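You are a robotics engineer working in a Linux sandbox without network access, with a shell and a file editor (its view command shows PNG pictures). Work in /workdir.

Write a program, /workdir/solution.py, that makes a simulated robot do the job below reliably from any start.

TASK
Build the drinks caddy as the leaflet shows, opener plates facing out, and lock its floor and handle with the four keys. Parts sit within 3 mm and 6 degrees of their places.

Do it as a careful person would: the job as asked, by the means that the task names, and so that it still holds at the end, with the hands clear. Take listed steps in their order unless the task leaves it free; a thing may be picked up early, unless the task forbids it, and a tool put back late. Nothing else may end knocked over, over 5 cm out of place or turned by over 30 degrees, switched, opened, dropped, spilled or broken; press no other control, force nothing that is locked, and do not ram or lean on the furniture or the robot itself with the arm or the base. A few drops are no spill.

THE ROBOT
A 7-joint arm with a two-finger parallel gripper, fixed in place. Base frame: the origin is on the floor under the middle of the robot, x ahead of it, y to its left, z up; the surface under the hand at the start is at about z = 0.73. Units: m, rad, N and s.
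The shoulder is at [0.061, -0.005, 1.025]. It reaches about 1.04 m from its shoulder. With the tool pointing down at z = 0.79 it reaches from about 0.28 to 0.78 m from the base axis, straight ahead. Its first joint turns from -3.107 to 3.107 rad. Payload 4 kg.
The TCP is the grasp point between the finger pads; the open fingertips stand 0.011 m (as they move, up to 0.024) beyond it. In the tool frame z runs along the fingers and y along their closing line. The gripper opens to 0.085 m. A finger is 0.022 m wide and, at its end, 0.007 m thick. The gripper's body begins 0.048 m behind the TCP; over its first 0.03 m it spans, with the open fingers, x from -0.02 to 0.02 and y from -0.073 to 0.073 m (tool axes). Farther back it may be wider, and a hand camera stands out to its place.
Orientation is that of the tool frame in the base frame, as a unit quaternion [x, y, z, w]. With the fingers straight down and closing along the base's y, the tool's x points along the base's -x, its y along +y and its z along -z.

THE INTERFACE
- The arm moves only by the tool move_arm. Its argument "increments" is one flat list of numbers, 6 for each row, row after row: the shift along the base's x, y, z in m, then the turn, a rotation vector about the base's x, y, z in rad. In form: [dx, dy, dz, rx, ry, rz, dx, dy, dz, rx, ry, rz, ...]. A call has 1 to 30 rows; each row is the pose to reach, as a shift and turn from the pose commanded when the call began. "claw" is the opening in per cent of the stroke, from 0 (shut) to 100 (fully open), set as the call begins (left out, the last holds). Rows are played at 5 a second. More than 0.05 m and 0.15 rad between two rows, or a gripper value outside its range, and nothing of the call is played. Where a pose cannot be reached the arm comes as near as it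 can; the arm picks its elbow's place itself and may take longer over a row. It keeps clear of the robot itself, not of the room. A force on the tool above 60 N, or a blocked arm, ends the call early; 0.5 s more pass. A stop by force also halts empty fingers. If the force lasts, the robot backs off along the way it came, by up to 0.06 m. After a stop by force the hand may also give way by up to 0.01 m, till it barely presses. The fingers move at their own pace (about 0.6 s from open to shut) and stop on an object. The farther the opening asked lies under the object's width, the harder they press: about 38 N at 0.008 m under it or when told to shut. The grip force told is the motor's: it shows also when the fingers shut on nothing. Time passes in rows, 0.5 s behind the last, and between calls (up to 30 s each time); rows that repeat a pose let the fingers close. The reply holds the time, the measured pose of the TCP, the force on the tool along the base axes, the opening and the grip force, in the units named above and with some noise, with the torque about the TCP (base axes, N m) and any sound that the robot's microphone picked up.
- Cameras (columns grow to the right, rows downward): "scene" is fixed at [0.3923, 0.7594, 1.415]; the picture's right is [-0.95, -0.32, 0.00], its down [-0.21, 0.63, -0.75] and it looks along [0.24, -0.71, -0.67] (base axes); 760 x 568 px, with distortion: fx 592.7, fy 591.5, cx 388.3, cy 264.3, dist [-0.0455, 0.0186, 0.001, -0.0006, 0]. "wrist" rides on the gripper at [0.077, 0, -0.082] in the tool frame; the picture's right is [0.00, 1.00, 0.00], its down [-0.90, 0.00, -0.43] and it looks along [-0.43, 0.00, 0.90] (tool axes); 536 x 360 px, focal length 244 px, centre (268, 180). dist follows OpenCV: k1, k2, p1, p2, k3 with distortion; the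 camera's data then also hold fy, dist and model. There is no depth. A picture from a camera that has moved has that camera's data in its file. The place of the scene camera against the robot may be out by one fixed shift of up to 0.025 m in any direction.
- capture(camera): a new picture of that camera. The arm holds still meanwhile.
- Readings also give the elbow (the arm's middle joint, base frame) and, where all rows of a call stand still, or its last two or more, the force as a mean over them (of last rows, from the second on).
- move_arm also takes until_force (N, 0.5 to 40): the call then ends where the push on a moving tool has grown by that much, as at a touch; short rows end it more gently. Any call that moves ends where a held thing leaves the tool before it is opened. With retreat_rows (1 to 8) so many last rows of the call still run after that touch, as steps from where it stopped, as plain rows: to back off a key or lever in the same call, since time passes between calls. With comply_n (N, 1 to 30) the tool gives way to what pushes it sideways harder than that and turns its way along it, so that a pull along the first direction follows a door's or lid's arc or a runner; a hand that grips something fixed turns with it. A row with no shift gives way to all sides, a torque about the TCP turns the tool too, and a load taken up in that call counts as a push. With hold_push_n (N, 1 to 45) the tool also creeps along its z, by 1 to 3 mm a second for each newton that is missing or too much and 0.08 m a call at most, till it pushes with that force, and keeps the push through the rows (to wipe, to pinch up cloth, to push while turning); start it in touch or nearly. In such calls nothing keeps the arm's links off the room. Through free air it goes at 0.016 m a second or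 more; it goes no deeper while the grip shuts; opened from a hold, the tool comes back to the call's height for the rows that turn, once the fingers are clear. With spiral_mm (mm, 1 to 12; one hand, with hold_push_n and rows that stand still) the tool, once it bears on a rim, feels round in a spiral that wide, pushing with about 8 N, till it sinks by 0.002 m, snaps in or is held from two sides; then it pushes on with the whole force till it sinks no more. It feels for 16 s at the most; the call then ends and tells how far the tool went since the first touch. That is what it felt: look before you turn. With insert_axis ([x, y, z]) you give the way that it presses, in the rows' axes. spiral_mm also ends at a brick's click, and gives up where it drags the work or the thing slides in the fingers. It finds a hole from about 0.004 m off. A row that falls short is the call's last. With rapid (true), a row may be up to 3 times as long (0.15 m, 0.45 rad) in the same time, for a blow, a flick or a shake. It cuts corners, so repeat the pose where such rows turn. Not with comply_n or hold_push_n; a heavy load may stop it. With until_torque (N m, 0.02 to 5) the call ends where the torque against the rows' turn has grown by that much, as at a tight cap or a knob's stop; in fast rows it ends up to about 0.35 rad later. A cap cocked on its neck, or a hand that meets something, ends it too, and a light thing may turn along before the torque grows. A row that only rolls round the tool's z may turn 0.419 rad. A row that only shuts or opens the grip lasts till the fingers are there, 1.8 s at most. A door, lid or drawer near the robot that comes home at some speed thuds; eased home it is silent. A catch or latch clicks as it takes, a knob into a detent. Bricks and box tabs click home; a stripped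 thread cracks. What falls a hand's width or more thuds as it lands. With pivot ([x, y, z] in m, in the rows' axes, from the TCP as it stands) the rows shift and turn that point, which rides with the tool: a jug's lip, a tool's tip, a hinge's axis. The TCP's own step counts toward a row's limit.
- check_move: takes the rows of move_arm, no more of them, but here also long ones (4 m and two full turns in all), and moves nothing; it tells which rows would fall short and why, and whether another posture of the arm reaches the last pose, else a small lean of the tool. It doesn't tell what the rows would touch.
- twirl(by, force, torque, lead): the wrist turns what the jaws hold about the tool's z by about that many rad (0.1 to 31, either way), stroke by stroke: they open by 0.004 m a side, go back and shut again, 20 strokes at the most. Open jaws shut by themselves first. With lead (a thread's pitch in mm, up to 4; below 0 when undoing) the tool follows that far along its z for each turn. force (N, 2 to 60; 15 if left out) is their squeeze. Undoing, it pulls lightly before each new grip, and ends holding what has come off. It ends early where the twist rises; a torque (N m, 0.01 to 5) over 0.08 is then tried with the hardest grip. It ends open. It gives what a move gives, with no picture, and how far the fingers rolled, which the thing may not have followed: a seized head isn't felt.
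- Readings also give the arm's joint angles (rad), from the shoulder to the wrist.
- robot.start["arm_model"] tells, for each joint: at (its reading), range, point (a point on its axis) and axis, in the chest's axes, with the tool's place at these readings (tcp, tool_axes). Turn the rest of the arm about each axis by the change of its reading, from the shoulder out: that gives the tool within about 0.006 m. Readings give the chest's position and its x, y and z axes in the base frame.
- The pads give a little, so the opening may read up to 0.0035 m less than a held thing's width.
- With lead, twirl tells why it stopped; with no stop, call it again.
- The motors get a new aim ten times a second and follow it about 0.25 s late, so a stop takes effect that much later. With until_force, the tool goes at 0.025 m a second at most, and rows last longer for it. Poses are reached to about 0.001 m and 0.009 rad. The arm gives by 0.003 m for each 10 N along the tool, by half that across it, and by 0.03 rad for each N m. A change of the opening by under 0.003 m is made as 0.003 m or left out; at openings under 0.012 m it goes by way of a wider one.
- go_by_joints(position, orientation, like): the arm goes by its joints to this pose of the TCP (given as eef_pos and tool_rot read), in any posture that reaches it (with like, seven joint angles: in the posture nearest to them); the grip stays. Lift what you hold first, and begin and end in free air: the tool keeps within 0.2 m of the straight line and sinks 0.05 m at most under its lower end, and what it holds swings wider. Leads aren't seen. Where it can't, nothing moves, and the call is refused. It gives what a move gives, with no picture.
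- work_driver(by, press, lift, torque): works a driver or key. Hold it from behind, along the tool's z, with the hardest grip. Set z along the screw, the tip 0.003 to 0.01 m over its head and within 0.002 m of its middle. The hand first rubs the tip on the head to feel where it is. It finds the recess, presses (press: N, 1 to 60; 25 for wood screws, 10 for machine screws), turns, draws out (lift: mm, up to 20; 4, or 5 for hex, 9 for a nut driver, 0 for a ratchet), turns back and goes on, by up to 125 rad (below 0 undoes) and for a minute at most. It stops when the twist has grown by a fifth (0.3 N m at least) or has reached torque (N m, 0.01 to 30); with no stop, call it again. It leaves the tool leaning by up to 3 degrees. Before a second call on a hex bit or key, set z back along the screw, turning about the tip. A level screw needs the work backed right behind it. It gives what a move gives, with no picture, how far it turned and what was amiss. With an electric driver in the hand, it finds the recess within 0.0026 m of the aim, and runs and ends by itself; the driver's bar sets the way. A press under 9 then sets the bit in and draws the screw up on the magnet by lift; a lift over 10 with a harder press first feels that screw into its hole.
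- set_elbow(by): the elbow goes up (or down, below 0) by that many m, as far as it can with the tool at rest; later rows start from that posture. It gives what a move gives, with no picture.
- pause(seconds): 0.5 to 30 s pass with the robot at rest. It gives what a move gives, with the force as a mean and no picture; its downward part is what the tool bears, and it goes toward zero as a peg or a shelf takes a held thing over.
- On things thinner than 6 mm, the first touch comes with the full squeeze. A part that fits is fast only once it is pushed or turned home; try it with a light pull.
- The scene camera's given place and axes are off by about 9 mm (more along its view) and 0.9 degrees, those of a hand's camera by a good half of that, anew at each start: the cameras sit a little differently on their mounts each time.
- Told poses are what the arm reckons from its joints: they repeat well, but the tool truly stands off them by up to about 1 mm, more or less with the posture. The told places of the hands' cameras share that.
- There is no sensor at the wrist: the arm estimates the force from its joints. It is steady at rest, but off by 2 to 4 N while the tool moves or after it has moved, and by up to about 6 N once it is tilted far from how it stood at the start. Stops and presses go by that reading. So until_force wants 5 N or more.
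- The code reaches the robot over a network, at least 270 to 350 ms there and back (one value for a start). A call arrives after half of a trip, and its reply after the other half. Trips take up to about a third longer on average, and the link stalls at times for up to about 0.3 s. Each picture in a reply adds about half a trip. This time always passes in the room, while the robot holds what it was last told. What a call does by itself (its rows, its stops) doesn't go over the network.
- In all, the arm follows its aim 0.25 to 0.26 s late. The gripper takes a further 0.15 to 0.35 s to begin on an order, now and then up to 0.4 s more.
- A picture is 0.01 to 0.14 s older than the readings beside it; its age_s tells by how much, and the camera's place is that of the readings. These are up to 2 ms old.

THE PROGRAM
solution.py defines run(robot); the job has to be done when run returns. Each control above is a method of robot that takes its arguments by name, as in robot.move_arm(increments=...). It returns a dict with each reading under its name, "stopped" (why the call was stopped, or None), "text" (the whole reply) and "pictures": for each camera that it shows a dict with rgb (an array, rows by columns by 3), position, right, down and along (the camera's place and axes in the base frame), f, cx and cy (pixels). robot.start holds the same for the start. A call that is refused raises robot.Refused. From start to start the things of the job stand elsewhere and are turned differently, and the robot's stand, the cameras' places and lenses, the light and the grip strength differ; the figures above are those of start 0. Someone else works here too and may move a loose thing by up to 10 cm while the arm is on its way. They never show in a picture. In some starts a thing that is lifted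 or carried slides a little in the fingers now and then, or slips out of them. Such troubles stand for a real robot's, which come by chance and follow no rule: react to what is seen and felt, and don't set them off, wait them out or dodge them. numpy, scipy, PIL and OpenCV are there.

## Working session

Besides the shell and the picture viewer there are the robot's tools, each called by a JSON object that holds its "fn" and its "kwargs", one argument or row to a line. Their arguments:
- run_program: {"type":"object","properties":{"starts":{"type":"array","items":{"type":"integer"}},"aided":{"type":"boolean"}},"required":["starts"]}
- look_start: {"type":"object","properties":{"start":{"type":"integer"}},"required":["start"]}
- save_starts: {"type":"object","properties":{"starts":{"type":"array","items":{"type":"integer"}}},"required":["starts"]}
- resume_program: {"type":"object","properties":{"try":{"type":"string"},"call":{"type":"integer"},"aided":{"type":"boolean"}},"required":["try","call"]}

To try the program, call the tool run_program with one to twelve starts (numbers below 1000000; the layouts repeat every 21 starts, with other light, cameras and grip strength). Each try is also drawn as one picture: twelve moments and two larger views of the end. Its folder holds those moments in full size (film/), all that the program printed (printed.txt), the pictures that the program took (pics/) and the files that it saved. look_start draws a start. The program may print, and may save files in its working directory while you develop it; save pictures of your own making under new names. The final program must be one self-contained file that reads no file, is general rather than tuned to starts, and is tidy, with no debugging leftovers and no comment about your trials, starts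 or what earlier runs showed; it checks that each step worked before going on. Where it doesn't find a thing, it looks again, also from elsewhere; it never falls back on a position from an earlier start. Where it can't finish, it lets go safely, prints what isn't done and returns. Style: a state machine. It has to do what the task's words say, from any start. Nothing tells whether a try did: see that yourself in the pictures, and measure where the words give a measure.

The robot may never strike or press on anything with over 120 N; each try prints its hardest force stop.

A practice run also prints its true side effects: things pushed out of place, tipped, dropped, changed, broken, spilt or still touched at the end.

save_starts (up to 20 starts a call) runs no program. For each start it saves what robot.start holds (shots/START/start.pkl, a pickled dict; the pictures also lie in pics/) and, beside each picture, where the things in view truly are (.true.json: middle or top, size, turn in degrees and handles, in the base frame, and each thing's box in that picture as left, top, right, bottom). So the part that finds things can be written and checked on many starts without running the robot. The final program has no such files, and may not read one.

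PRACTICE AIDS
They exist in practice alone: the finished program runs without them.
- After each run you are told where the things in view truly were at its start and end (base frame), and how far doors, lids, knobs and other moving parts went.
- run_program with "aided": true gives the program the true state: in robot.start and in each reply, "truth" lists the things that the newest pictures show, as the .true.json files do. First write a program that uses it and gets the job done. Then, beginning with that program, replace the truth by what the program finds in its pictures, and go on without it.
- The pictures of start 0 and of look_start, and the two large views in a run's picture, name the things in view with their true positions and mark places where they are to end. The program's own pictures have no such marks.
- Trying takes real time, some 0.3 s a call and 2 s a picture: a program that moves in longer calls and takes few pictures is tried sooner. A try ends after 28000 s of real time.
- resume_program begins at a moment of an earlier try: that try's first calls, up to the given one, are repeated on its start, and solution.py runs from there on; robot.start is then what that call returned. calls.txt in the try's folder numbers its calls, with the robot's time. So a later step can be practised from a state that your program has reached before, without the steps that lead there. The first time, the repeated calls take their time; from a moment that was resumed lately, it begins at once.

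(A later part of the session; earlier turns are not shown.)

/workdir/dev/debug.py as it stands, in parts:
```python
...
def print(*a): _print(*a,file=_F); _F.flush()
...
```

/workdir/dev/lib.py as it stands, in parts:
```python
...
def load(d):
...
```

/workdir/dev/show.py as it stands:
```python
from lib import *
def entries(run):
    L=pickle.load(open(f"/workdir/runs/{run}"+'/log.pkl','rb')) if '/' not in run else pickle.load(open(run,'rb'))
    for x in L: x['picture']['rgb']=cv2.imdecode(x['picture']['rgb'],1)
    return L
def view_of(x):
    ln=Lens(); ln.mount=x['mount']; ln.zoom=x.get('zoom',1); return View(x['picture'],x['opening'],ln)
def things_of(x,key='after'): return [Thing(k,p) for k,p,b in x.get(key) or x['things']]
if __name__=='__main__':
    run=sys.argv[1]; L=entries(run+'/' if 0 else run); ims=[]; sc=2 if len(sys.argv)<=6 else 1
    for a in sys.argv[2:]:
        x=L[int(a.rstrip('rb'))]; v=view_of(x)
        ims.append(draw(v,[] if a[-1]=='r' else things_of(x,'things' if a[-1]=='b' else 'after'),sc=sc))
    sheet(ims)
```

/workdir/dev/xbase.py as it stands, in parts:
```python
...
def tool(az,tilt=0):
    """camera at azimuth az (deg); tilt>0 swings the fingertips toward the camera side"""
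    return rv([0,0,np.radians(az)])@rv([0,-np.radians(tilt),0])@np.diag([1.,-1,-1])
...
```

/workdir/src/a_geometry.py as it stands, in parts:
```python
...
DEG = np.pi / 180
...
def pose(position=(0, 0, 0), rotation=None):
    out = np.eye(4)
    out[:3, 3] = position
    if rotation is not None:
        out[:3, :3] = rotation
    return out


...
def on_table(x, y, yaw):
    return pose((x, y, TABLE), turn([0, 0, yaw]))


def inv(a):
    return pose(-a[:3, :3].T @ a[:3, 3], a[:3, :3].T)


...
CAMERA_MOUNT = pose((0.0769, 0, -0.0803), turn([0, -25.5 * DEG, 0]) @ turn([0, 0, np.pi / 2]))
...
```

```bash
cd /workdir; grep -A7 "  gauge" runs/mock1/dbg.txt | grep -vE "move " | sed 's/side\[[^ ]* [^ ]* [^ ]* //g; s/[a-z]* divider\[[^ ]* [^ ]* [^ ]* //g' | cut -c1-200; grep "truth floor" runs/mock1/dbg.txt | tail -3 | sed 's/side\[[^ ]* [^ ]* [^ ]* //g; s/[a-z]* divider\[[^ ]* [^ ]* [^ ]* //g'
```

```text
  gauge
    [262] picture 73
  truth floor [0.56, 0.07, 0.73] -102.0 t0: end[72, 0, 0]/-0/t0 end[-77, 0, 0]/180/t0 handle[-5, 0, 173]/180/t0 key[-93, 0, 2]/-0/t0 key[93, 0, 2]/-0/t0 key[-66, 125, 0]/-36/t0
    refit floor x9 score 0.72 n518 off [-0.01 -0.09  0.89 -0.01  0.    0.06]
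    refit handle x1 score 0.97 n156 off [ 0.42  0.13  0.54 -0.    0.    0.07]
--
  gauge
    [302] picture 84
  truth floor [0.56, 0.07, 0.73] -102.0 t0: end[72, 0, 0]/-0/t0 end[-77, 0, 0]/180/t0 handle[-5, 0, 173]/180/t0 key[-93, 0, 2]/-0/t0 key[93, 0, 2]/-0/t0 key[-93, 0, 168]/-0/t0 key[93, 0, 168]/-0/t0
    refit floor x9 score 0.68 n546 off [-4.9   0.28  0.61 -0.   -0.01 -0.04]
    refit handle x3 score 0.81 n175 off [ 0.28  0.23  0.61  0.   -0.   -0.04]
--
  gauge
    [316] picture 86
  truth floor [0.56, 0.07, 0.73] -102.0 t0: end[72, 0, 0]/-0/t0 end[-77, 0, 0]/180/t0 handle[-10, 0, 173]/-180/t0 key[-93, 0, 2]/-0/t0 key[93, 0, 2]/-0/t0 key[-93, 0, 168]/-0/t0 key[93, 0, 168]/-0/t0
    refit floor x9 score 0.71 n519 off [-0.09  0.12  0.61 -0.    0.   -0.02]
    refit handle x3 score 0.88 n167 off [-0.06  0.14  0.43  0.   -0.   -0.  ]
  truth floor [0.56, 0.07, 0.73] -102.0 t0: end[72, 0, 0]/-0/t0 end[-77, 0, 0]/180/t0 handle[-5, 0, 173]/180/t0 key[-93, 0, 2]/-0/t0 key[93, 0, 2]/-0/t0 key[-93, 0, 168]/-0/t0 key[93, 0, 168]/-0/t0
  truth floor [0.56, 0.07, 0.73] -102.0 t0: end[72, 0, 0]/-0/t0 end[-77, 0, 0]/180/t0 handle[-10, 0, 173]/-180/t0 key[-93, 0, 2]/-0/t0 key[93, 0, 2]/-0/t0 key[-93, 0, 168]/-0/t0 key[93, 0, 168]/-0/t0
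  truth floor [0.56, 0.07, 0.73] -102.0 t0: end[72, 0, 0]/-0/t0 end[-77, 0, 0]/180/t0 handle[-10, 0, 173]/-180/t0 key[-93, 0, 2]/-0/t0 key[93, 0, 2]/-0/t0 key[-93, 0, 168]/-0/t0 key[93, 0, 168]/-0/t0
```

{"fn": "run_program", "kwargs": {
  "starts": [105,106,107,108,109,110,111,112,113,114,115,116],
  "aided": true
}}

```text
start 105: the program ran to its end; ended at 264 s after 152 calls; force stops 0; side effects: caddy end1 is still touched; picture: runs/021_start105/film.png
truly, at the start (base frame, m): caddy floor middle [0.659, 0.154, 0.742], turned -105.0 degrees; caddy end middle [0.59, 0.358, 0.844], turned 53.0 degrees; caddy side middle [0.623, 0.402, 0.774], turned -127.0 degrees; cross divider middle [0.655, 0.444, 0.762], turned -127.0 degrees; caddy end middle [0.674, -0.133, 0.844], turned -115.0 degrees; caddy side middle [0.65, -0.184, 0.774], turned -115.0 degrees; short divider middle [0.628, -0.231, 0.762], turned -115.0 degrees; caddy handle middle [0.804, 0.083, 0.739], turned 84.0 degrees; tusk key middle [0.539, -0.084, 0.751], turned 93.0 degrees; tusk key middle [0.518, -0.002, 0.751], turned 122.0 degrees; tusk key middle [0.727, -0.038, 0.751], turned -85.0 degrees; tusk key middle [0.614, -0.018, 0.751], turned 36.0 degrees; key block middle [0.518, 0.12, 0.742], turned -90.0 degrees; end rack middle [0.621, 0.399, 0.743], turned -127.0 degrees
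truly, at the end (base frame, m): caddy floor middle [0.646, 0.151, 0.742], turned -92.0 degrees; caddy end middle [0.649, 0.228, 0.836], turned 88.0 degrees; caddy side middle [0.623, 0.402, 0.774], turned -127.0 degrees; cross divider middle [0.655, 0.444, 0.762], turned -127.0 degrees; caddy end middle [0.477, 0.47, 0.936], turned -90.0 degrees; caddy side middle [0.65, -0.185, 0.774], turned -115.0 degrees; short divider middle [0.628, -0.231, 0.762], turned -115.0 degrees; caddy handle middle [0.519, -0.191, 0.739], turned 115.0 degrees; tusk key middle [0.539, -0.084, 0.751], turned 93.0 degrees; tusk key middle [0.518, -0.002, 0.751], turned 122.0 degrees; tusk key middle [0.726, -0.006, 0.736], turned 35.0 degrees; tusk key middle [0.596, 0.012, 0.736], turned 56.0 degrees; end rack middle [0.621, 0.399, 0.743], turned -127.0 degrees
>> moved caddy floor 69
>> lying caddy end [0.497, 0.15, 0.936] -90.0 25 [0.806, 1.066]

start 106: the program ran to its end; ended at 748 s after 371 calls; force stops 0; side effects: none; picture: runs/021_start106/film.png
truly, at the start (base frame, m): caddy floor middle [0.56, 0.07, 0.742], turned -102.0 degrees; caddy end middle [0.49, 0.378, 0.844], turned 89.0 degrees; caddy side middle [0.491, 0.434, 0.774], turned -91.0 degrees; cross divider middle [0.492, 0.486, 0.762], turned -91.0 degrees; caddy end middle [0.614, -0.124, 0.844], turned -93.0 degrees; caddy side middle [0.611, -0.18, 0.774], turned -93.0 degrees; short divider middle [0.608, -0.232, 0.762], turned -93.0 degrees; caddy handle middle [0.643, 0.368, 0.739], turned -80.0 degrees; tusk key middle [0.44, 0.31, 0.751], turned 69.0 degrees; tusk key middle [0.374, 0.329, 0.751], turned 132.0 degrees; tusk key middle [0.424, 0.031, 0.751], turned 42.0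 degrees; tusk key middle [0.349, -0.051, 0.751], turned 25.0 degrees; end rack middle [0.491, 0.43, 0.743], turned -91.0 degrees; key block middle [0.368, 0.12, 0.742], turned -90.0 degrees
truly, at the end (base frame, m): caddy floor middle [0.562, 0.071, 0.742], turned -105.0 degrees; caddy end middle [0.581, 0.147, 0.836], turned 75.0 degrees; caddy side middle [0.492, 0.088, 0.79], turned -15.0 degrees; cross divider middle [0.562, 0.07, 0.802], turned -104.0 degrees; caddy end middle [0.542, -0.004, 0.836], turned -104.0 degrees; caddy side middle [0.631, 0.052, 0.79], turned -15.0 degrees; short divider middle [0.561, 0.07, 0.802], turned -14.0 degrees; caddy handle middle [0.562, 0.071, 0.911], turned -104.0 degrees; tusk key middle [0.538, -0.019, 0.753], turned 75.0 degrees; tusk key middle [0.539, -0.019, 0.919], turned 76.0 degrees; tusk key middle [0.585, 0.161, 0.919], turned 76.0 degrees; key block middle [0.368, 0.12, 0.742], turned -90.0 degrees; caddy leaflet middle [0.813, 0.158, 0.863], turned -89.0 degrees; board rack middle [0.611, -0.176, 0.743], turned -93.0 degrees
Done: the caddy is built and locked.

start 107: the program ran to its end; ended at 193 s after 102 calls; force stops 0; side effects: caddy key1 is still touched; picture: runs/021_start107/film.png
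truly, at the start (base frame, m): caddy floor middle [0.609, 0.08, 0.742], turned -81.0 degrees; caddy end middle [0.615, 0.319, 0.844], turned 65.0 degrees; caddy side middle [0.638, 0.37, 0.774], turned -115.0 degrees; cross divider middle [0.66, 0.417, 0.762], turned -115.0 degrees; caddy end middle [0.714, -0.186, 0.844], turned -104.0 degrees; caddy side middle [0.7, -0.24, 0.774], turned -104.0 degrees; short divider middle [0.687, -0.29, 0.762], turned -104.0 degrees; caddy handle middle [0.747, 0.075, 0.739], turned -89.0 degrees; tusk key middle [0.624, -0.114, 0.751], turned 67.0 degrees; tusk key middle [0.666, 0.241, 0.751], turned -67.0 degrees; tusk key middle [0.503, -0.144, 0.751], turned 119.0 degrees; tusk key middle [0.528, 0.239, 0.751], turned -164.0 degrees; key block middle [0.468, 0.07, 0.742], turned -90.0 degrees; end rack middle [0.637, 0.366, 0.743], turned -115.0 degrees
truly, at the end (base frame, m): caddy floor middle [0.609, 0.08, 0.742], turned -81.0 degrees; caddy end middle [0.615, 0.319, 0.844], turned 65.0 degrees; caddy side middle [0.638, 0.37, 0.774], turned -115.0 degrees; cross divider middle [0.66, 0.417, 0.762], turned -115.0 degrees; caddy end middle [0.714, -0.186, 0.844], turned -104.0 degrees; caddy side middle [0.7, -0.24, 0.774], turned -104.0 degrees; short divider middle [0.687, -0.29, 0.762], turned -104.0 degrees; caddy handle middle [0.468, 0.29, 0.739], turned -103.0 degrees; tusk key middle [0.624, -0.114, 0.751], turned 67.0 degrees; tusk key middle [0.618, 0.285, 1.019], turned 180.0 degrees; tusk key middle [0.503, -0.144, 0.751], turned 119.0 degrees; tusk key middle [0.528, 0.239, 0.751], turned -164.0 degrees; end rack middle [0.637, 0.366, 0.743], turned -115.0 degrees; caddy leaflet middle [0.885, 0.115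, 0.863], turned -91.0 degrees; key block middle [0.468, 0.07, 0.742], turned -90.0 degrees
Not done: the arm did not get to its pose (None)

start 108: the program ran to its end; ended at 440 s after 255 calls; force stops 0; side effects: caddy side0 is still touched; picture: runs/021_start108/film.png
truly, at the start (base frame, m): caddy floor middle [0.572, 0.143, 0.742], turned -90.0 degrees; caddy end middle [0.563, 0.386, 0.844], turned 100.0 degrees; caddy side middle [0.554, 0.441, 0.774], turned -80.0 degrees; cross divider middle [0.546, 0.492, 0.762], turned -80.0 degrees; caddy end middle [0.535, -0.097, 0.844], turned -97.0 degrees; caddy side middle [0.528, -0.153, 0.774], turned -97.0 degrees; short divider middle [0.522, -0.204, 0.762], turned -97.0 degrees; caddy handle middle [0.693, 0.16, 0.739], turned -87.0 degrees; tusk key middle [0.433, -0.036, 0.751], turned 148.0 degrees; tusk key middle [0.399, 0.427, 0.751], turned 9.0 degrees; tusk key middle [0.42, -0.075, 0.751], turned 96.0 degrees; tusk key middle [0.616, -0.029, 0.751], turned 84.0 degrees; end rack middle [0.555, 0.437, 0.743], turned -80.0 degrees; key block middle [0.418, 0.12, 0.742], turned -90.0 degrees
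truly, at the end (base frame, m): caddy floor middle [0.574, 0.139, 0.742], turned -92.0 degrees; caddy end middle [0.575, 0.216, 0.836], turned 88.0 degrees; caddy side middle [0.61, 0.285, 1.024], turned -90.0 degrees; cross divider middle [0.546, 0.492, 0.762], turned -81.0 degrees; caddy end middle [0.572, 0.061, 0.836], turned -92.0 degrees; caddy side middle [0.646, 0.137, 0.79], turned -2.0 degrees; short divider middle [0.522, -0.204, 0.762], turned -97.0 degrees; caddy handle middle [0.681, 0.132, 0.739], turned -87.0 degrees; tusk key middle [0.433, -0.036, 0.751], turned 148.0 degrees; tusk key middle [0.399, 0.427, 0.751], turned 9.0 degrees; tusk key middle [0.571, 0.046, 0.753], turned 88.0 degrees; tusk key middle [0.576, 0.232, 0.753], turned 88.0 degrees; end rack middle [0.555, 0.437, 0.743], turned -81.0 degrees; caddy leaflet middle [0.828, 0.096, 0.863], turned -89.0 degrees; key block middle [0.418, 0.12, 0.742], turned -90.0 degrees
>> moved caddy handle 30
Not done: the arm did not get to its pose (None)

start 109: the program ran to its end; ended at 191 s after 115 calls; force stops 0; side effects: caddy end1 is still touched; picture: runs/021_start109/film.png
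truly, at the start (base frame, m): caddy floor middle [0.557, 0.245, 0.742], turned -90.0 degrees; caddy end middle [0.564, 0.441, 0.844], turned 84.0 degrees; caddy side middle [0.57, 0.497, 0.774], turned -96.0 degrees; cross divider middle [0.576, 0.549, 0.762], turned -96.0 degrees; caddy end middle [0.577, -0.023, 0.844], turned -87.0 degrees; caddy side middle [0.58, -0.079, 0.774], turned -87.0 degrees; short divider middle [0.583, -0.131, 0.762], turned -87.0 degrees; caddy handle middle [0.69, 0.212, 0.739], turned -81.0 degrees; tusk key middle [0.431, 0.413, 0.751], turned 130.0 degrees; tusk key middle [0.564, 0.039, 0.751], turned -167.0 degrees; tusk key middle [0.383, 0.047, 0.751], turned -106.0 degrees; tusk key middle [0.472, 0.07, 0.751], turned 2.0 degrees; board rack middle [0.58, -0.075, 0.743], turned -87.0 degrees; polishing cloth middle [0.53, -0.38, 0.751], its own corners [[0.442, -0.346, 0.739], [0.489, -0.389, 0.732], [0.492, -0.433, 0.755], [0.653, -0.293, 0.731]], 28% lying open
truly, at the end (base frame, m): caddy floor middle [0.561, 0.24, 0.742], turned -92.0 degrees; caddy end middle [0.563, 0.317, 0.836], turned 88.0 degrees; caddy side middle [0.57, 0.497, 0.774], turned -96.0 degrees; cross divider middle [0.576, 0.549, 0.762], turned -96.0 degrees; caddy end middle [0.472, 0.47, 0.936], turned -90.0 degrees; caddy side middle [0.58, -0.079, 0.774], turned -87.0 degrees; short divider middle [0.583, -0.131, 0.762], turned -87.0 degrees; caddy handle middle [0.69, 0.212, 0.739], turned -81.0 degrees; tusk key middle [0.431, 0.413, 0.751], turned 130.0 degrees; tusk key middle [0.602, 0.096, 0.736], turned 64.0 degrees; tusk key middle [0.383, 0.047, 0.751], turned -106.0 degrees; tusk key middle [0.463, 0.051, 0.751], turned 95.0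 degrees; end rack middle [0.57, 0.493, 0.743], turned -96.0 degrees; key block middle [0.418, 0.22, 0.742], turned -90.0 degrees
>> lying caddy end [0.497, 0.15, 0.94] -90.0 25 [0.81, 1.07]

start 110: the program ran to its end; ended at 532 s after 301 calls; force stops 0; side effects: caddy side0 is still touched; picture: runs/021_start110/film.png
truly, at the start (base frame, m): caddy floor middle [0.613, 0.22, 0.742], turned -90.0 degrees; caddy end middle [0.602, 0.458, 0.844], turned 126.0 degrees; caddy side middle [0.569, 0.503, 0.774], turned -54.0 degrees; cross divider middle [0.538, 0.545, 0.762], turned -54.0 degrees; caddy end middle [0.537, 0.022, 0.844], turned -95.0 degrees; caddy side middle [0.533, -0.034, 0.774], turned -95.0 degrees; short divider middle [0.529, -0.085, 0.762], turned -95.0 degrees; caddy handle middle [0.731, 0.208, 0.739], turned 89.0 degrees; tusk key middle [0.761, 0.374, 0.751], turned -41.0 degrees; tusk key middle [0.581, 0.363, 0.751], turned 11.0 degrees; tusk key middle [0.505, 0.169, 0.751], turned 149.0 degrees; tusk key middle [0.618, -0.132, 0.751], turned -92.0 degrees; board rack middle [0.533, -0.03, 0.743], turned -95.0 degrees; key block middle [0.468, 0.22, 0.742], turned -90.0 degrees
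truly, at the end (base frame, m): caddy floor middle [0.6, 0.221, 0.742], turned -91.0 degrees; caddy end middle [0.601, 0.299, 0.836], turned 89.0 degrees; caddy side middle [0.611, 0.279, 1.051], turned -90.0 degrees; cross divider middle [0.538, 0.545, 0.762], turned -54.0 degrees; caddy end middle [0.599, 0.143, 0.836], turned -91.0 degrees; caddy side middle [0.672, 0.22, 0.79], turned -1.0 degrees; short divider middle [0.529, -0.085, 0.762], turned -95.0 degrees; caddy handle middle [0.749, 0.147, 0.739], turned 101.0 degrees; tusk key middle [0.761, 0.374, 0.751], turned -41.0 degrees; tusk key middle [0.489, 0.369, 0.751], turned -8.0 degrees; tusk key middle [0.599, 0.128, 0.753], turned 89.0 degrees; key block middle [0.468, 0.22, 0.742], turned -90.0 degrees; end rack middle [0.571, 0.5, 0.743], turned -54.0 degrees; caddy leaflet middle [0.93, 0.235, 0.863], turned -87.0 degrees
Not done: the arm did not get to its pose (None)

start 111: the program ran to its end; ended at 141 s after 80 calls; force stops 0; side effects: none; picture: runs/021_start111/film.png
truly, at the start (base frame, m): caddy floor middle [0.546, 0.154, 0.742], turned -96.0 degrees; caddy end middle [0.478, 0.45, 0.844], turned 86.0 degrees; caddy side middle [0.482, 0.506, 0.774], turned -94.0 degrees; cross divider middle [0.486, 0.558, 0.762], turned -94.0 degrees; caddy end middle [0.567, -0.015, 0.844], turned -84.0 degrees; caddy side middle [0.574, -0.071, 0.774], turned -84.0 degrees; short divider middle [0.579, -0.122, 0.762], turned -84.0 degrees; caddy handle middle [0.689, 0.235, 0.739], turned -96.0 degrees; tusk key middle [0.558, 0.371, 0.751], turned 142.0 degrees; tusk key middle [0.426, 0.359, 0.751], turned -131.0 degrees; tusk key middle [0.398, 0.089, 0.751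], turned -99.0 degrees; tusk key middle [0.695, 0.065, 0.751], turned -94.0 degrees; key block middle [0.418, 0.22, 0.742], turned -90.0 degrees
truly, at the end (base frame, m): caddy floor middle [0.547, 0.149, 0.742], turned -97.0 degrees; caddy end middle [0.556, 0.226, 0.836], turned 83.0 degrees; caddy side middle [0.482, 0.506, 0.774], turned -94.0 degrees; cross divider middle [0.486, 0.558, 0.762], turned -94.0 degrees; caddy end middle [0.567, -0.015, 0.844], turned -84.0 degrees; caddy side middle [0.574, -0.071, 0.774], turned -84.0 degrees; short divider middle [0.579, -0.122, 0.762], turned -84.0 degrees; caddy handle middle [0.678, 0.318, 0.739], turned -65.0 degrees; tusk key middle [0.593, 0.329, 0.736], turned -93.0 degrees; tusk key middle [0.411, 0.345, 0.736], turned 45.0 degrees; tusk key middle [0.398, 0.089, 0.751], turned -99.0 degrees; tusk key middle [0.695, 0.065, 0.751], turned -94.0 degrees; end rack middle [0.481, 0.502, 0.743], turned -94.0 degrees; key block middle [0.418, 0.22, 0.742], turned -90.0 degrees
>> lying tusk key [0.593, 0.329, 0.736] -93.0 90 [0.73, 0.741]

start 112: the program ran to its end; ended at 782 s after 414 calls; force stops 0; side effects: none; picture: runs/021_start112/film.png
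truly, at the start (base frame, m): caddy floor middle [0.574, 0.125, 0.742], turned -93.0 degrees; caddy end middle [0.557, 0.363, 0.844], turned 74.0 degrees; caddy side middle [0.572, 0.417, 0.774], turned -106.0 degrees; cross divider middle [0.586, 0.467, 0.762], turned -106.0 degrees; caddy end middle [0.605, -0.123, 0.844], turned -70.0 degrees; caddy side middle [0.625, -0.176, 0.774], turned -70.0 degrees; short divider middle [0.643, -0.224, 0.762], turned -70.0 degrees; caddy handle middle [0.72, 0.152, 0.739], turned -91.0 degrees; tusk key middle [0.395, -0.023, 0.751], turned 131.0 degrees; tusk key middle [0.388, 0.302, 0.751], turned 83.0 degrees; tusk key middle [0.581, 0.273, 0.751], turned 98.0 degrees; tusk key middle [0.466, -0.052, 0.751], turned -169.0 degrees; key block middle [0.418, 0.12, 0.742], turned -90.0 degrees; end rack middle [0.571, 0.413, 0.743], turned -106.0 degrees
truly, at the end (base frame, m): caddy floor middle [0.577, 0.123, 0.742], turned -93.0 degrees; caddy end middle [0.582, 0.201, 0.836], turned 87.0 degrees; caddy side middle [0.506, 0.128, 0.79], turned -3.0 degrees; cross divider middle [0.578, 0.123, 0.802], turned -93.0 degrees; caddy end middle [0.573, 0.045, 0.836], turned -93.0 degrees; caddy side middle [0.65, 0.119, 0.79], turned -3.0 degrees; short divider middle [0.578, 0.123, 0.802], turned -3.0 degrees; caddy handle middle [0.577, 0.122, 0.911], turned -93.0 degrees; tusk key middle [0.582, 0.215, 0.919], turned -93.0 degrees; tusk key middle [0.572, 0.03, 0.753], turned -93.0 degrees; tusk key middle [0.572, 0.03, 0.919], turned -93.0 degrees; key block middle [0.418, 0.12, 0.742], turned -90.0 degrees; caddy leaflet middle [0.853, 0.187, 0.863], turned -89.0 degrees; end rack middle [0.571, 0.412, 0.743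], turned -106.0 degrees; board rack middle [0.623, -0.172, 0.743], turned -70.0 degrees
>> moved caddy handle 62
Done: the caddy is built and locked.

start 113: the program ran to its end; ended at 391 s after 230 calls; force stops 0; side effects: caddy side0 is still touched; picture: runs/021_start113/film.png
truly, at the start (base frame, m): caddy floor middle [0.613, 0.173, 0.742], turned -92.0 degrees; caddy end middle [0.614, 0.347, 0.844], turned 79.0 degrees; caddy side middle [0.625, 0.402, 0.774], turned -101.0 degrees; cross divider middle [0.635, 0.453, 0.762], turned -101.0 degrees; caddy end middle [0.521, -0.083, 0.844], turned -96.0 degrees; caddy side middle [0.516, -0.139, 0.774], turned -96.0 degrees; short divider middle [0.51, -0.19, 0.762], turned -96.0 degrees; caddy handle middle [0.739, 0.166, 0.739], turned -90.0 degrees; tusk key middle [0.521, 0.448, 0.751], turned -109.0 degrees; tusk key middle [0.515, 0.025, 0.751], turned 35.0 degrees; tusk key middle [0.578, 0.0, 0.751], turned 107.0 degrees; tusk key middle [0.689, -0.002, 0.751], turned -102.0 degrees; key block middle [0.468, 0.17, 0.742], turned -90.0 degrees; end rack middle [0.624, 0.398, 0.743], turned -101.0 degrees
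truly, at the end (base frame, m): caddy floor middle [0.612, 0.169, 0.742], turned -92.0 degrees; caddy end middle [0.614, 0.246, 0.836], turned 88.0 degrees; caddy side middle [0.432, 0.469, 1.002], turned -90.0 degrees; cross divider middle [0.635, 0.453, 0.762], turned -101.0 degrees; caddy end middle [0.609, 0.091, 0.836], turned -92.0 degrees; caddy side middle [0.516, -0.139, 0.774], turned -96.0 degrees; short divider middle [0.51, -0.19, 0.762], turned -96.0 degrees; caddy handle middle [0.728, -0.07, 0.739], turned -96.0 degrees; tusk key middle [0.521, 0.448, 0.751], turned -109.0 degrees; tusk key middle [0.571, -0.028, 0.751], turned 132.0 degrees; tusk key middle [0.615, 0.262, 0.753], turned 88.0 degrees; end rack middle [0.624, 0.398, 0.743], turned -101.0 degrees; key block middle [0.468, 0.17, 0.742], turned -90.0 degrees
>> lying caddy side [0.452, -0.17, 1.002] -90.0 37 [0.928, 1.075]

start 114: the program ran to its end; ended at 194 s after 115 calls; force stops 0; side effects: none; picture: runs/021_start114/film.png
truly, at the start (base frame, m): caddy floor middle [0.546, 0.097, 0.742], turned -89.0 degrees; caddy end middle [0.628, 0.344, 0.844], turned 101.0 degrees; caddy side middle [0.617, 0.399, 0.774], turned -79.0 degrees; cross divider middle [0.607, 0.45, 0.762], turned -79.0 degrees; caddy end middle [0.518, -0.081, 0.844], turned -75.0 degrees; caddy side middle [0.532, -0.135, 0.774], turned -75.0 degrees; short divider middle [0.546, -0.185, 0.762], turned -75.0 degrees; caddy handle middle [0.692, 0.131, 0.739], turned -81.0 degrees; tusk key middle [0.56, 0.24, 0.751], turned -46.0 degrees; tusk key middle [0.659, -0.048, 0.751], turned 23.0 degrees; tusk key middle [0.458, 0.4, 0.751], turned 61.0 degrees; tusk key middle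 [0.388, -0.021, 0.751], turned -103.0 degrees; key block middle [0.418, 0.12, 0.742], turned -90.0 degrees; end rack middle [0.618, 0.395, 0.743], turned -79.0 degrees
truly, at the end (base frame, m): caddy floor middle [0.548, 0.092, 0.742], turned -90.0 degrees; caddy end middle [0.549, 0.17, 0.836], turned 90.0 degrees; caddy side middle [0.617, 0.399, 0.774], turned -79.0 degrees; cross divider middle [0.607, 0.45, 0.762], turned -79.0 degrees; caddy end middle [0.518, -0.081, 0.844], turned -75.0 degrees; caddy side middle [0.532, -0.135, 0.774], turned -75.0 degrees; short divider middle [0.546, -0.185, 0.762], turned -75.0 degrees; caddy handle middle [0.692, 0.131, 0.739], turned -81.0 degrees; tusk key middle [0.528, 0.296, 0.751], turned -15.0 degrees; tusk key middle [0.659, -0.048, 0.751], turned 23.0 degrees; tusk key middle [0.458, 0.4, 0.751], turned 61.0 degrees; tusk key middle [0.388, -0.021, 0.751], turned -103.0 degrees; end rack middle [0.618, 0.395, 0.743], turned -79.0 degrees; key block middle [0.418, 0.12, 0.742], turned -90.0 degrees; caddy leaflet middle [0.845, 0.021, 0.863], turned -89.0 degrees
Not done: the arm did not get to its pose (None)

start 115: the program ran to its end; ended at 560 s after 292 calls; force stops 0; side effects: caddy short on the floor; picture: runs/021_start115/film.png
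truly, at the start (base frame, m): caddy floor middle [0.662, 0.138, 0.742], turned -84.0 degrees; caddy end middle [0.639, 0.317, 0.844], turned 109.0 degrees; caddy side middle [0.621, 0.37, 0.774], turned -71.0 degrees; cross divider middle [0.603, 0.419, 0.762], turned -71.0 degrees; caddy end middle [0.737, -0.095, 0.844], turned -114.0 degrees; caddy side middle [0.713, -0.146, 0.774], turned -114.0 degrees; short divider middle [0.692, -0.194, 0.762], turned -114.0 degrees; caddy handle middle [0.809, 0.219, 0.739], turned 96.0 degrees; tusk key middle [0.825, -0.001, 0.751], turned -144.0 degrees; tusk key middle [0.59, -0.017, 0.751], turned 24.0 degrees; tusk key middle [0.57, -0.111, 0.751], turned -32.0 degrees; tusk key middle [0.489, -0.007, 0.751], turned -89.0 degrees; key block middle [0.518, 0.12, 0.742], turned -90.0 degrees; end rack middle [0.622, 0.366, 0.743], turned -71.0 degrees
truly, at the end (base frame, m): caddy floor middle [0.664, 0.136, 0.742], turned -85.0 degrees; caddy end middle [0.657, 0.213, 0.836], turned 95.0 degrees; caddy side middle [0.736, 0.143, 0.79], turned -175.0 degrees; cross divider middle [0.665, 0.137, 0.802], turned -85.0 degrees; caddy end middle [0.671, 0.059, 0.836], turned -85.0 degrees; caddy side middle [0.593, 0.131, 0.79], turned 5.0 degrees; short divider middle [0.333, 0.387, 0.003], turned -136.0 degrees; caddy handle middle [0.468, 0.265, 0.739], turned 75.0 degrees; tusk key middle [0.825, -0.001, 0.751], turned -144.0 degrees; tusk key middle [0.568, -0.034, 0.751], turned 86.0 degrees; tusk key middle [0.656, 0.228, 0.753], turned 95.0 degrees; end rack middle [0.622, 0.366, 0.743], turned -71.0 degrees
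>> lying short divider [0.333, 0.387, 0.003] -136.0 90 [0.0, 0.006]

start 116: the program ran to its end; ended at 429 s after 234 calls; force stops 0; side effects: caddy side0 is still touched; picture: runs/021_start116/film.png
truly, at the start (base frame, m): caddy floor middle [0.627, 0.208, 0.742], turned -88.0 degrees; caddy end middle [0.491, 0.447, 0.844], turned 57.0 degrees; caddy side middle [0.521, 0.494, 0.774], turned -123.0 degrees; cross divider middle [0.549, 0.538, 0.762], turned -123.0 degrees; caddy end middle [0.567, -0.022, 0.844], turned -123.0 degrees; caddy side middle [0.537, -0.069, 0.774], turned -123.0 degrees; short divider middle [0.509, -0.113, 0.762], turned -123.0 degrees; caddy handle middle [0.76, 0.22, 0.739], turned -86.0 degrees; tusk key middle [0.51, 0.319, 0.751], turned -21.0 degrees; tusk key middle [0.429, 0.076, 0.751], turned -164.0 degrees; tusk key middle [0.74, 0.044, 0.751], turned -115.0 degrees; tusk key middle [0.705, 0.36, 0.751], turned -139.0 degrees; key block middle [0.468, 0.22, 0.742], turned -90.0 degrees; end rack middle [0.519, 0.491, 0.743], turned -123.0 degrees
truly, at the end (base frame, m): caddy floor middle [0.613, 0.207, 0.742], turned -90.0 degrees; caddy end middle [0.613, 0.284, 0.836], turned 90.0 degrees; caddy side middle [0.43, 0.47, 1.005], turned -90.0 degrees; cross divider middle [0.549, 0.538, 0.762], turned -123.0 degrees; caddy end middle [0.614, 0.129, 0.836], turned -90.0 degrees; caddy side middle [0.686, 0.206, 0.79], turned 0.0 degrees; short divider middle [0.508, -0.113, 0.762], turned -123.0 degrees; caddy handle middle [0.76, 0.22, 0.739], turned -86.0 degrees; tusk key middle [0.429, 0.076, 0.751], turned -164.0 degrees; tusk key middle [0.613, 0.299, 0.753], turned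 90.0 degrees; tusk key middle [0.73, 0.367, 0.751], turned 162.0 degrees; end rack middle [0.519, 0.491, 0.743], turned -123.0 degrees; key block middle [0.468, 0.22, 0.742], turned -90.0 degrees
>> lying caddy side [0.45, 0.151, 1.005] -90.0 34 [0.933, 1.076]
```

```bash
cd /workdir; cat > s.sh <<'E'
#!/bin/bash
# s.sh run : short story of each try
for d in /workdir/runs/$1*; do echo "--- $(basename $d): $(grep -E "^==|!!|^Not|^Done|^>>" $d/dbg.txt | sed 's/: [a-z ]* at \[.*/;/; s/^== //; s/.s spot on the table/-park/; s/left /L/; s/right /R/; s/floor key/fk/; s/handle key/hk/; s/ divider//; s/trouble in //; s/ the / /g; s/handle.s first end/h1/; s/handle.s middle/hm/' | uniq -c | sed 's/^ *1 //' | tr -s ' ' | tr '\n' ' ' | cut -c1-${2:-700})"; done
E
./s.sh 021
```

```text
--- 021_start105: handle-park; key-park; floor's site; !! approach : floor is not where it was >> moved caddy floor 69 floor's site; Lend; Rend; !! stand_end : end meets something above table >> lying caddy end [0.497, 0.15, 0.936] -90.0 25 [0.806, 1.066] 
--- 021_start106: Lend; Rend; Lfk; Rfk; far side; near side; cross; short; h1; handle;  2 !! retry handle does not go in hm; Lhk; Rhk; Done: caddy is built and locked. 
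--- 021_start107: handle-park; key-park; !! park : key does not meet table  4 !! recover : arm did not get to its pose (None) Not done: arm did not get to its pose (None) 
--- 021_start108: handle-park; !! approach : handle is not where it was >> moved caddy handle 30 key-park; Lend; Rend; Lfk; Rfk; far side; near side; !! insert : floor is not where it was  3 !! recover : arm did not get to its pose (None) Not done: arm did not get to its pose (None) 
--- 021_start109:  2 key-park; Lend; Rend; !! stand_end : end meets something above table >> lying caddy end [0.497, 0.15, 0.94] -90.0 25 [0.81, 1.07] 
--- 021_start110: handle-park;  2 key-park; floor's site; Lend; Rend; Lfk; Rfk; far side; near side;  2 !! retry near side does not go in !! retry side keeps sliding in fingers !! reseat : side does not meet table  4 !! recover : arm did not get to its pose (None) Not done: arm did not get to its pose (None) 
--- 021_start111: handle-park; Lend; !! choose : there is no way to bring Rend to its place >> lying tusk key [0.593, 0.329, 0.736] -93.0 90 [0.73, 0.741] 
--- 021_start112: key-park; Lend; handle-park; Rend; Lfk; Rfk; far side; near side; cross; short; h1; !! approach : handle is not where it was >> moved caddy handle 62 handle-park; h1; handle; Lhk; Rhk; !! retry Rhk does not go in Done: caddy is built and locked. 
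--- 021_start113: handle-park;  3 key-park; Lend; Rend; Lfk; Rfk; far side; !! insert : floor is not where it was >> lying caddy side [0.452, -0.17, 1.002] -90.0 37 [0.928, 1.075] 
--- 021_start114: key-park; Lend;  2 !! choose : there is no way to bring Rend to its place  3 !! recover : arm did not get to its pose (None) Not done: arm did not get to its pose (None) 
--- 021_start115: handle-park; key-park; Lend; Rend; Lfk; Rfk; far side; near side; cross; short; !! insert : floor is not where it was !! reseat : short is not where it was >> lying short [0.333, 0.387, 0.003] -136.0 90 [0.0, 0.006] 
--- 021_start116:  2 key-park; floor's site; Lend; Rend; Lfk; Rfk; far side; near side; !! insert : floor is not where it was >> lying caddy side [0.45, 0.151, 1.005] -90.0 34 [0.933, 1.076] 
```

```bash
cd /workdir; cat > d.sh <<'E'
#!/bin/bash
# d.sh run pattern lines-after [lines-before]
grep -B${4:-0} -A${3:-30} -m1 -- "$2" /workdir/runs/$1/dbg.txt | tr -s ' ' | sed 's/\[ /[/g; s/ \]/]/g; s/ -\?0\. / 0 /g; s/ -\?0\. / 0 /g; s/ R\[[^]]*\]//; s/ el[0-9.]*//; s/stopped in row/stop/; s/ the force on the tool.*/ force/; s/ move / m/; s/^ //' | ( [ -n "$T" ] && cat || sed 's/ T\[[^]]*\]//' ) | sed -E 's/([0-9]\.[0-9])[0-9]( |\])/\1\2/g' | cut -c1-${W:-170}
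E
for r in 108 113 116; do ./d.sh 021_start$r "!! trouble in insert" 0 19 | grep -v refit_hold; echo; done
```

```text
align
[202] picture 50
slid? 0.9 0.9 [-0.1 -0.0 -0.5 0.0 -0.1 0.0]
refit floor x6 score 0.9 n639 off [0.0 -0.6 -0.1 0 0.0 0.0]
[203] 352s m1 [0.6 0.2 -16.1 0.0 -0.1 0.2] -> [0.5026, 0.157, 0.9063] F[-0.1, 0.8, -1.3] w8.0 
[204] picture 51
slid? 0.9 0.9 [0.1 -0.0 -0.6 0.1 -0.0 0.0]
refit floor x6 score 0.8 n646 off [0.1 0.0 0.3 0.0 0.0 -0.]
[205] 354s m1 [0.2 0.3 -0.1 0 0 0.] -> [0.5025, 0.1571, 0.9066] F[-0.1, 0.8, -1.2] w8.0 
insert
[206] 361s m30 [-2.4 -0.3 -6.2 0 0 0.] u15 -> [0.5017, 0.1576, 0.902] F[1.5, 0.0, 2.8] w8.0 
[207] 366s m20 [2.0 0.1 -9.3 -0.1 0.0 0.0] u15 -> [0.5025, 0.1575, 0.895] F[-2.5, 0.0, 5.0] w8.0 
?? caddy end is 5 mm off the model: [0.576, 0.221, 0.836] yaw 88.0 tilt 3
?? caddy side is 10 mm off the model: [0.502, 0.144, 0.857] yaw -1.0 tilt 7
[208] picture 52
slid? 0.8 0.9 [-0.7 0.0 -1.1 0.0 6.3 -0.0]
!! trouble in insert : the floor is not where it was

[202] picture 49
slid? 0.9 0.9 [-0.1 -0.0 -0.0 0.0 0.2 0.0]
refit floor x5 score 0.8 n611 off [1.6 0.6 -0.0 0.0 0.0 0.5]
[203] 343s m1 [-0.8 2.5 -16.2 -0.0 -0.0 0.5] -> [0.6849, 0.1835, 0.9065] F[-1.6, 0.5, 0.5] w8.0 
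[204] 344s m1 [-0.2 -0.2 -0.1 0 0 0.] -> [0.6836, 0.1825, 0.9059] F[-0.4, -0.2, 0.0] w8.0 
[205] picture 50
slid? 0.9 0.8 [0.1 0.0 -0.1 -0.0 0.2 0.0]
refit floor x5 score 0.7 n588 off [-0.0 0.1 -0.1 0 0.0 0.1]
[206] 346s m1 [-0.0 0.2 -0.0 0 0 -0.] -> [0.6837, 0.1826, 0.9059] F[-0.5, -0.2, 0.0] w8.0 
insert
[207] 353s m30 [2.4 0.3 -6.2 0 0 0.] u15 -> [0.6855, 0.1831, 0.9014] F[-3.9, -1.0, 6.3] w8.0 
[208] 358s m20 [-2.2 -0.3 -9.2 -0.0 -0.1 0.0] u15 -> [0.6843, 0.1832, 0.8927] F[-1.6, -1.0, 5.7] w8.0 
?? caddy end is 7 mm off the model: [0.614, 0.253, 0.836] yaw 88.0 tilt 4
?? caddy side is 20 mm off the model: [0.684, 0.171, 0.851] yaw -2.0 tilt 12
[209] picture 51
slid? 0.4 0.9 [-0.6 0 2.3 0.0 11.1 -0.0]
!! trouble in insert : the floor is not where it was

[207] picture 49
slid? 0.9 0.9 [-0.4 0.0 0.5 -0.0 -0.1 0.0]
refit floor x6 score 0.8 n647 off [0.3 -0.5 -0.0 0 -0.0 -0.1]
[208] 383s m1 [0.5 0.5 -16. 0.0 0.0 -0.0] -> [0.5426, 0.2226, 0.9059] F[-0.2, -0.2, 0.4] w8.0 
[209] 384s m1 [-0.2 -0.0 -0.1 0 0 -0.] -> [0.5423, 0.2226, 0.9058] F[0.0, -0.4, 0.3] w8.0 
[210] picture 50
slid? 0.9 0.9 [-0.2 -0.0 0.3 -0.0 0.3 0.0]
refit floor x6 score 0.8 n603 off [0.2 -0.0 -0.2 0 -0.0 0.0]
[211] 386s m1 [0.0 0.2 -0.0 0 0 0.] -> [0.5423, 0.2226, 0.9058] F[0.1, -0.3, 0.4] w8.0 
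insert
[212] 393s m30 [-2.4 -0.4 -6.2 0 0 0.] u15 -> [0.5404, 0.2227, 0.901] F[2.8, 0.2, 3.3] w8.0 
[213] 398s m20 [2.2 0.3 -9.2 -0.1 0.1 0.] u15 -> [0.5414, 0.2228, 0.8921] F[0.0, -2.0, 4.8] w8.0 
?? caddy end is 7 mm off the model: [0.613, 0.29, 0.836] yaw 90.0 tilt 4
?? caddy side is 14 mm off the model: [0.542, 0.21, 0.854] yaw 0.0 tilt 9
[214] picture 51
slid? 0.7 0.9 [-0.8 -0.0 -0.6 0.0 8.6 -0.0]
!! trouble in insert : the floor is not where it was
```

```bash
cd /workdir/dev; cat > x7.py <<'E'
from show import *
import glob,os
def tp(t):
    p=on_table(*t['centre'][:2],t['yaw']*DEG); p[2,3]=t['foot_top_z'][0]; return p
for d in sorted(glob.glob('/workdir/runs/021_*')+glob.glob('/workdir/runs/019_*')):
    L=pickle.load(open(d+'/log.pkl','rb'))
    for i,x in enumerate(L[:-1]):
        if x['state']=='align' and L[i+1]['state']=='insert' and 'side' in x['seat']:
            tool=pose(x['picture']['position'],np.c_[x['picture']['right'],x['picture']['down'],x['picture']['along']])@inv(CAMERA_MOUNT)
            T=x['truth']; s=max([t for t in T if t['name']=='caddy side'],key=lambda t:t['centre'][2]); fl=[t for t in T if t['name']=='caddy floor']; E=[t for t in T if t['name']=='caddy end']
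            A=x['after']; mf=[p for k,p,b in A if k=='floor'][0]; ms=A[x['part']][1]
            fw=mf[:3,0]*np.sign(mf[:3,0]@tool[:3,0]); lat=mf[:3,1]*np.sign(mf[:3,1]@(ms[:3,3]-mf[:3,3]))
            c=np.array(s['centre'])
            e=sorted(round((np.array(t['centre'])-c)@fw*1000,1) for t in E)
            y=[round((c-np.array(t['centre']))@lat*1000,1) for t in E]
            nx=[t for t in L[i+1]['truth'] if t['name']=='caddy side']; nx=max(nx,key=lambda t:t['centre'][2])
            print(os.path.basename(d)[4:],i,x['seat'][:4],'ends',list(map(float,e)),'lat',list(map(float,y)),'model side err',round((ms[:3,3]-c)@fw*1000,1),'floor err',fl and round((mf[:3,3]-fl[0]['centre'])@fw*1000,1),'z',s['foot_top_z'][0],'t',s['tilt'],'->',nx['tilt'])
print(s)
E
python x7.py
```

```text
start35 34 far  ends [-78.5, 76.5] lat [71.9, 72.8] model side err -0.2 floor err 1.2 z 0.833 t 0 -> 0
start35 40 near ends [-79.0, 76.0] lat [71.4, 70.7] model side err -0.6 floor err 0.4 z 0.834 t 0 -> 0
start67 42 far  ends [-78.4, 76.7] lat [71.5, 72.5] model side err 0.5 floor err 1.8 z 0.833 t 0 -> 0
start67 48 near ends [-79.0, 76.1] lat [71.8, 70.4] model side err -0.2 floor err 1.7 z 0.833 t 0 -> 7
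start67 55 near ends [-78.5, 76.6] lat [70.2, 69.9] model side err 0.0 floor err 1.3 z 0.834 t 0 -> 9
start106 34 far  ends [-78.4, 76.3] lat [72.4, 71.7] model side err 0.0 floor err -0.3 z 0.833 t 0 -> 0
start106 40 near ends [-78.6, 76.1] lat [71.3, 71.8] model side err -0.3 floor err -0.1 z 0.834 t 0 -> 0
start108 45 far  ends [-78.4, 76.7] lat [72.6, 72.5] model side err -0.9 floor err -0.2 z 0.833 t 0 -> 0
start108 51 near ends [-77.9, 77.1] lat [70.8, 71.3] model side err 0.1 floor err -0.1 z 0.834 t 0 -> 7
start110 48 far  ends [-77.9, 77.1] lat [72.0, 72.0] model side err 0.2 floor err 0.3 z 0.834 t 0 -> 0
start110 54 near ends [-81.2, 73.8] lat [71.2, 70.9] model side err -3.4 floor err 0.2 z 0.825 t 6 -> 7
start110 56 near ends [-81.5, 73.5] lat [71.5, 72.6] model side err -3.3 floor err 0.1 z 0.824 t 6 -> 7
start112 42 far  ends [-78.8, 76.5] lat [72.0, 72.1] model side err -1.1 floor err -0.9 z 0.835 t 0 -> 0
start112 48 near ends [-78.8, 76.5] lat [71.5, 70.9] model side err -1.3 floor err -0.8 z 0.833 t 0 -> 0
start113 50 far  ends [-78.1, 77.0] lat [71.3, 71.8] model side err -0.7 floor err 0.1 z 0.834 t 0 -> 12
start115 42 far  ends [-77.7, 77.0] lat [72.4, 71.1] model side err -1.2 floor err 0.2 z 0.833 t 0 -> 0
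start115 48 near ends [-79.8, 74.9] lat [71.1, 71.0] model side err -0.7 floor err 1.0 z 0.833 t 0 -> 0
start116 44 far  ends [-77.6, 77.4] lat [72.6, 72.4] model side err -1.0 floor err -0.9 z 0.834 t 0 -> 0
start116 50 near ends [-78.5, 76.5] lat [71.5, 71.5] model side err -1.0 floor err 0.4 z 0.833 t 0 -> 9
{'name': 'caddy side', 'centre': [0.542, 0.207, 0.87], 'size': [0.008, 0.15, 0.072], 'yaw': 0.0, 'tilt': 0, 'foot_top_z': [0.833, 0.906]}
```

```bash
cd /workdir; ./d.sh 021_start115 "!! trouble in insert" 0 12 | grep -v refit_hold; echo; ./d.sh 021_start115 "!! trouble in reseat" 0 12;  echo; ./d.sh 021_start105 "!! trouble in stand_end" 0 22; echo; ./d.sh 021_start107 "!! trouble in park" 8 10
```

```text
[249] 472s m30 [-0.2 -1.4 -6.2 0 0 0.] u15 -> [0.6609, 0.1703, 0.881] F[2.0, 2.3, 0.8] w6.0 
[250] 477s m20 [0.2 1.4 -8.8 -0.0 -0.0 -0.0] u15 -> [0.6612, 0.1717, 0.8719] F[1.4, 1.8, 0.3] w6.0 
[251] picture 62
slid? 0.9 0.9 [-2.3 0.0 2.0 0 3.1 -0.0]
refit floor x8 score 0.8 n433 off [0.0 1.4 0.3 -0.0 0 -0.7]
gone [15.3] of 10
[252] 485s m30 [-1.7 0.0 -14.9 0.0 0 -0.0] u15 -> [0.6593, 0.1712, 0.8572] F[2.3, 0.7, -0.2] w6.0 
[253] 490s m22 [1.7 0.1 -9.1 0.0 0 -0.0] u15 -> [0.6608, 0.1712, 0.8472] F[0.3, 0.2, 0.9] w6.0 
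[254] picture 63
slid? 0.0 0.0 [0. 0 0 0 0 -0.]
!! trouble in insert : the floor is not where it was

?? short divider is 13 mm off the model: [0.397, 0.471, 1.005] yaw -90.0 tilt 10
[270] picture 69
reseat
[271] 521s m7 [2.3 -36.9 0.0 3.8 10.2 -41.1] -> [0.4271, 0.433, 1.0441] F[-0.7, 0.9, 1.9] w6.0 
[272] picture 70
slid? 0.9 0.9 [0.0 0.3 3.3 0.0 -0.1 -0.0]
refit_hold short divider x1 score 0.9 n69 off [0.1 0.2 0.0 0 0.0 -0.0]
[273] 524s m8 [0.2 0.3 -225.2 -0.0 0.0 -0.] -> [0.4274, 0.4334, 0.8193] F[-0.8, 1.2, 1.4] w6.0 
[274] 529s m24 [0. 0 -38. 0 0 0.] u7 -> [0.4278, 0.434, 0.7877] F[1.0, 1.5, 3.1] w6.0 stop 20: force
[275] 531s m1 [0. 0 0 0 0 0.] c18 -> [0.4278, 0.434, 0.7877] F[1.1, 1.5, 2.6] w14.9 
?? short divider is 737 mm off the model: [0.333, 0.387, 0.003] yaw -136.0 tilt 90
[276] picture 71
!! trouble in reseat : the short divider is not where it was

lift
[123] 222s m3 [0. 0 35. 0 0 -0.] -> [0.6742, -0.1328, 0.9642] F[0.4, 0.1, 2.4] w17.8 
carry
[124] 223s m1 [0.5 -0.3 21.2 -0.1 -0.1 0.0] -> [0.6736, -0.1331, 0.9831] F[0.5, -0.2, -2.6] w17.8 
[125] 225s m6 [-27.7 153.6 0.3 0.2 0.1 31.9] -> [0.6464, 0.021, 0.9845] F[0.0, -0.3, -1.8] w17.8 
?? caddy end is 37 mm off the model: [0.647, 0.022, 0.864] yaw -83.0 tilt 0
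?? tusk key is 32 mm off the model: [0.726, -0.006, 0.736] yaw 35.0 tilt 90
?? tusk key is 65 mm off the model: [0.596, 0.012, 0.736] yaw 87.0 tilt 90
[126] picture 33
slid? 0.3 0.6 [-1.9 -0.0 29.4 0.0 0.2 -0.0]
refit_hold end x1 score 0.6 n155 off [-1.9 -0.0 29.4 0.0 0.2 -0.0]
[127] 227s m1 [2.0 0.2 -3.6 -0.2 0.2 -0.0] -> [0.6485, 0.0208, 0.9806] F[-0.5, 0.4, -1.9] w17.8 
stand_end
?? caddy end is 9 mm off the model: [0.648, 0.02, 0.8] yaw -83.0 tilt 1
?? tusk key is 32 mm off the model: [0.726, -0.006, 0.736] yaw 35.0 tilt 90
?? tusk key is 65 mm off the model: [0.596, 0.012, 0.736] yaw 87.0 tilt 90
[128] picture 34
slid? 0.6 0.8 [1.1 0.1 7.5 0.0 -0.2 0.]
refit_hold end x1 score 0.8 n148 off [1.1 0.1 7.5 0.0 -0.2 0.]
refit floor x2 score 0.8 n398 off [0.8 -0.4 0.0 0 0.0 -0.]
[129] 229s m1 [-0.8 0.8 7.5 0.0 -0.2 0.0] -> [0.6471, 0.022, 0.9882] F[0.0, 0.1, -3.2] w17.8 
[130] 232s m24 [0. 0 -38. 0 0 0.] u7 -> [0.6485, 0.0215, 0.9668] F[-0.5, -0.3, -1.9] w17.8 stop 8: force
!! trouble in stand_end : the end meets something above the table

[53] picture 14
slid? 0.4 0.9 [0.5 0 5.8 0 2.9 0.]
refit_hold key x1 score 0.9 n53 off [0.5 0 5.8 0 2.9 0.]
[54] 104s m4 [0.3 -0.0 -96.9 0.2 3. 0.0] -> [0.4371, 0.3709, 0.8119] F[0.9, 0.3, 2.8] w28.1 
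park
?? tusk key is 5 mm off the model: [0.449, 0.37, 0.788] yaw 174.0 tilt 3
[55] picture 15
slid? 0.9 0.8 [1.7 0.2 -10.8 0 -3.5 0.0]
refit_hold key x1 score 0.9 n53 off [-0.0 0 0 0 0 -0.]
[56] 110s m24 [0. 0 -38. 0 0 0.] u7 -> [0.4371, 0.3708, 0.7753] F[-0.5, 0.7, 5.5] w28.1 
!! trouble in park : the key does not meet the table
recover
[57] 112s m4 [-0.0 0.0 37.6 -0.0 0 0.0] -> [0.4369, 0.3715, 0.812] F[0.7, 0.8, -0.7] w28.1 
[58] 114s m8 [-0.0 0.3 232.3 0.0 0 -0.1] -> [0.4368, 0.3715, 1.0451] F[0.4, 0.7, 1.2] w28.1 
[59] 117s m8 [8.2 -221.5 -0.2 0.0 3.3 5.6] -> [0.4447, 0.15, 1.0437] F[0.1, 1.4, 1.0] w28.1 
?? tusk key is 5 mm off the model: [0.455, 0.15, 1.019] yaw -180.0 tilt 6
[60] picture 16
[61] 121s m11 [0.1 -320. 0.2 -0.0 -0.0 0.0] -> [0.4454, -0.1697, 1.0445] F[-0.2, 0.3, 0.3] w28.1 
?? tusk key is 5 mm off the model: [0.455, -0.17, 1.0] yaw -180.0 tilt 6
```

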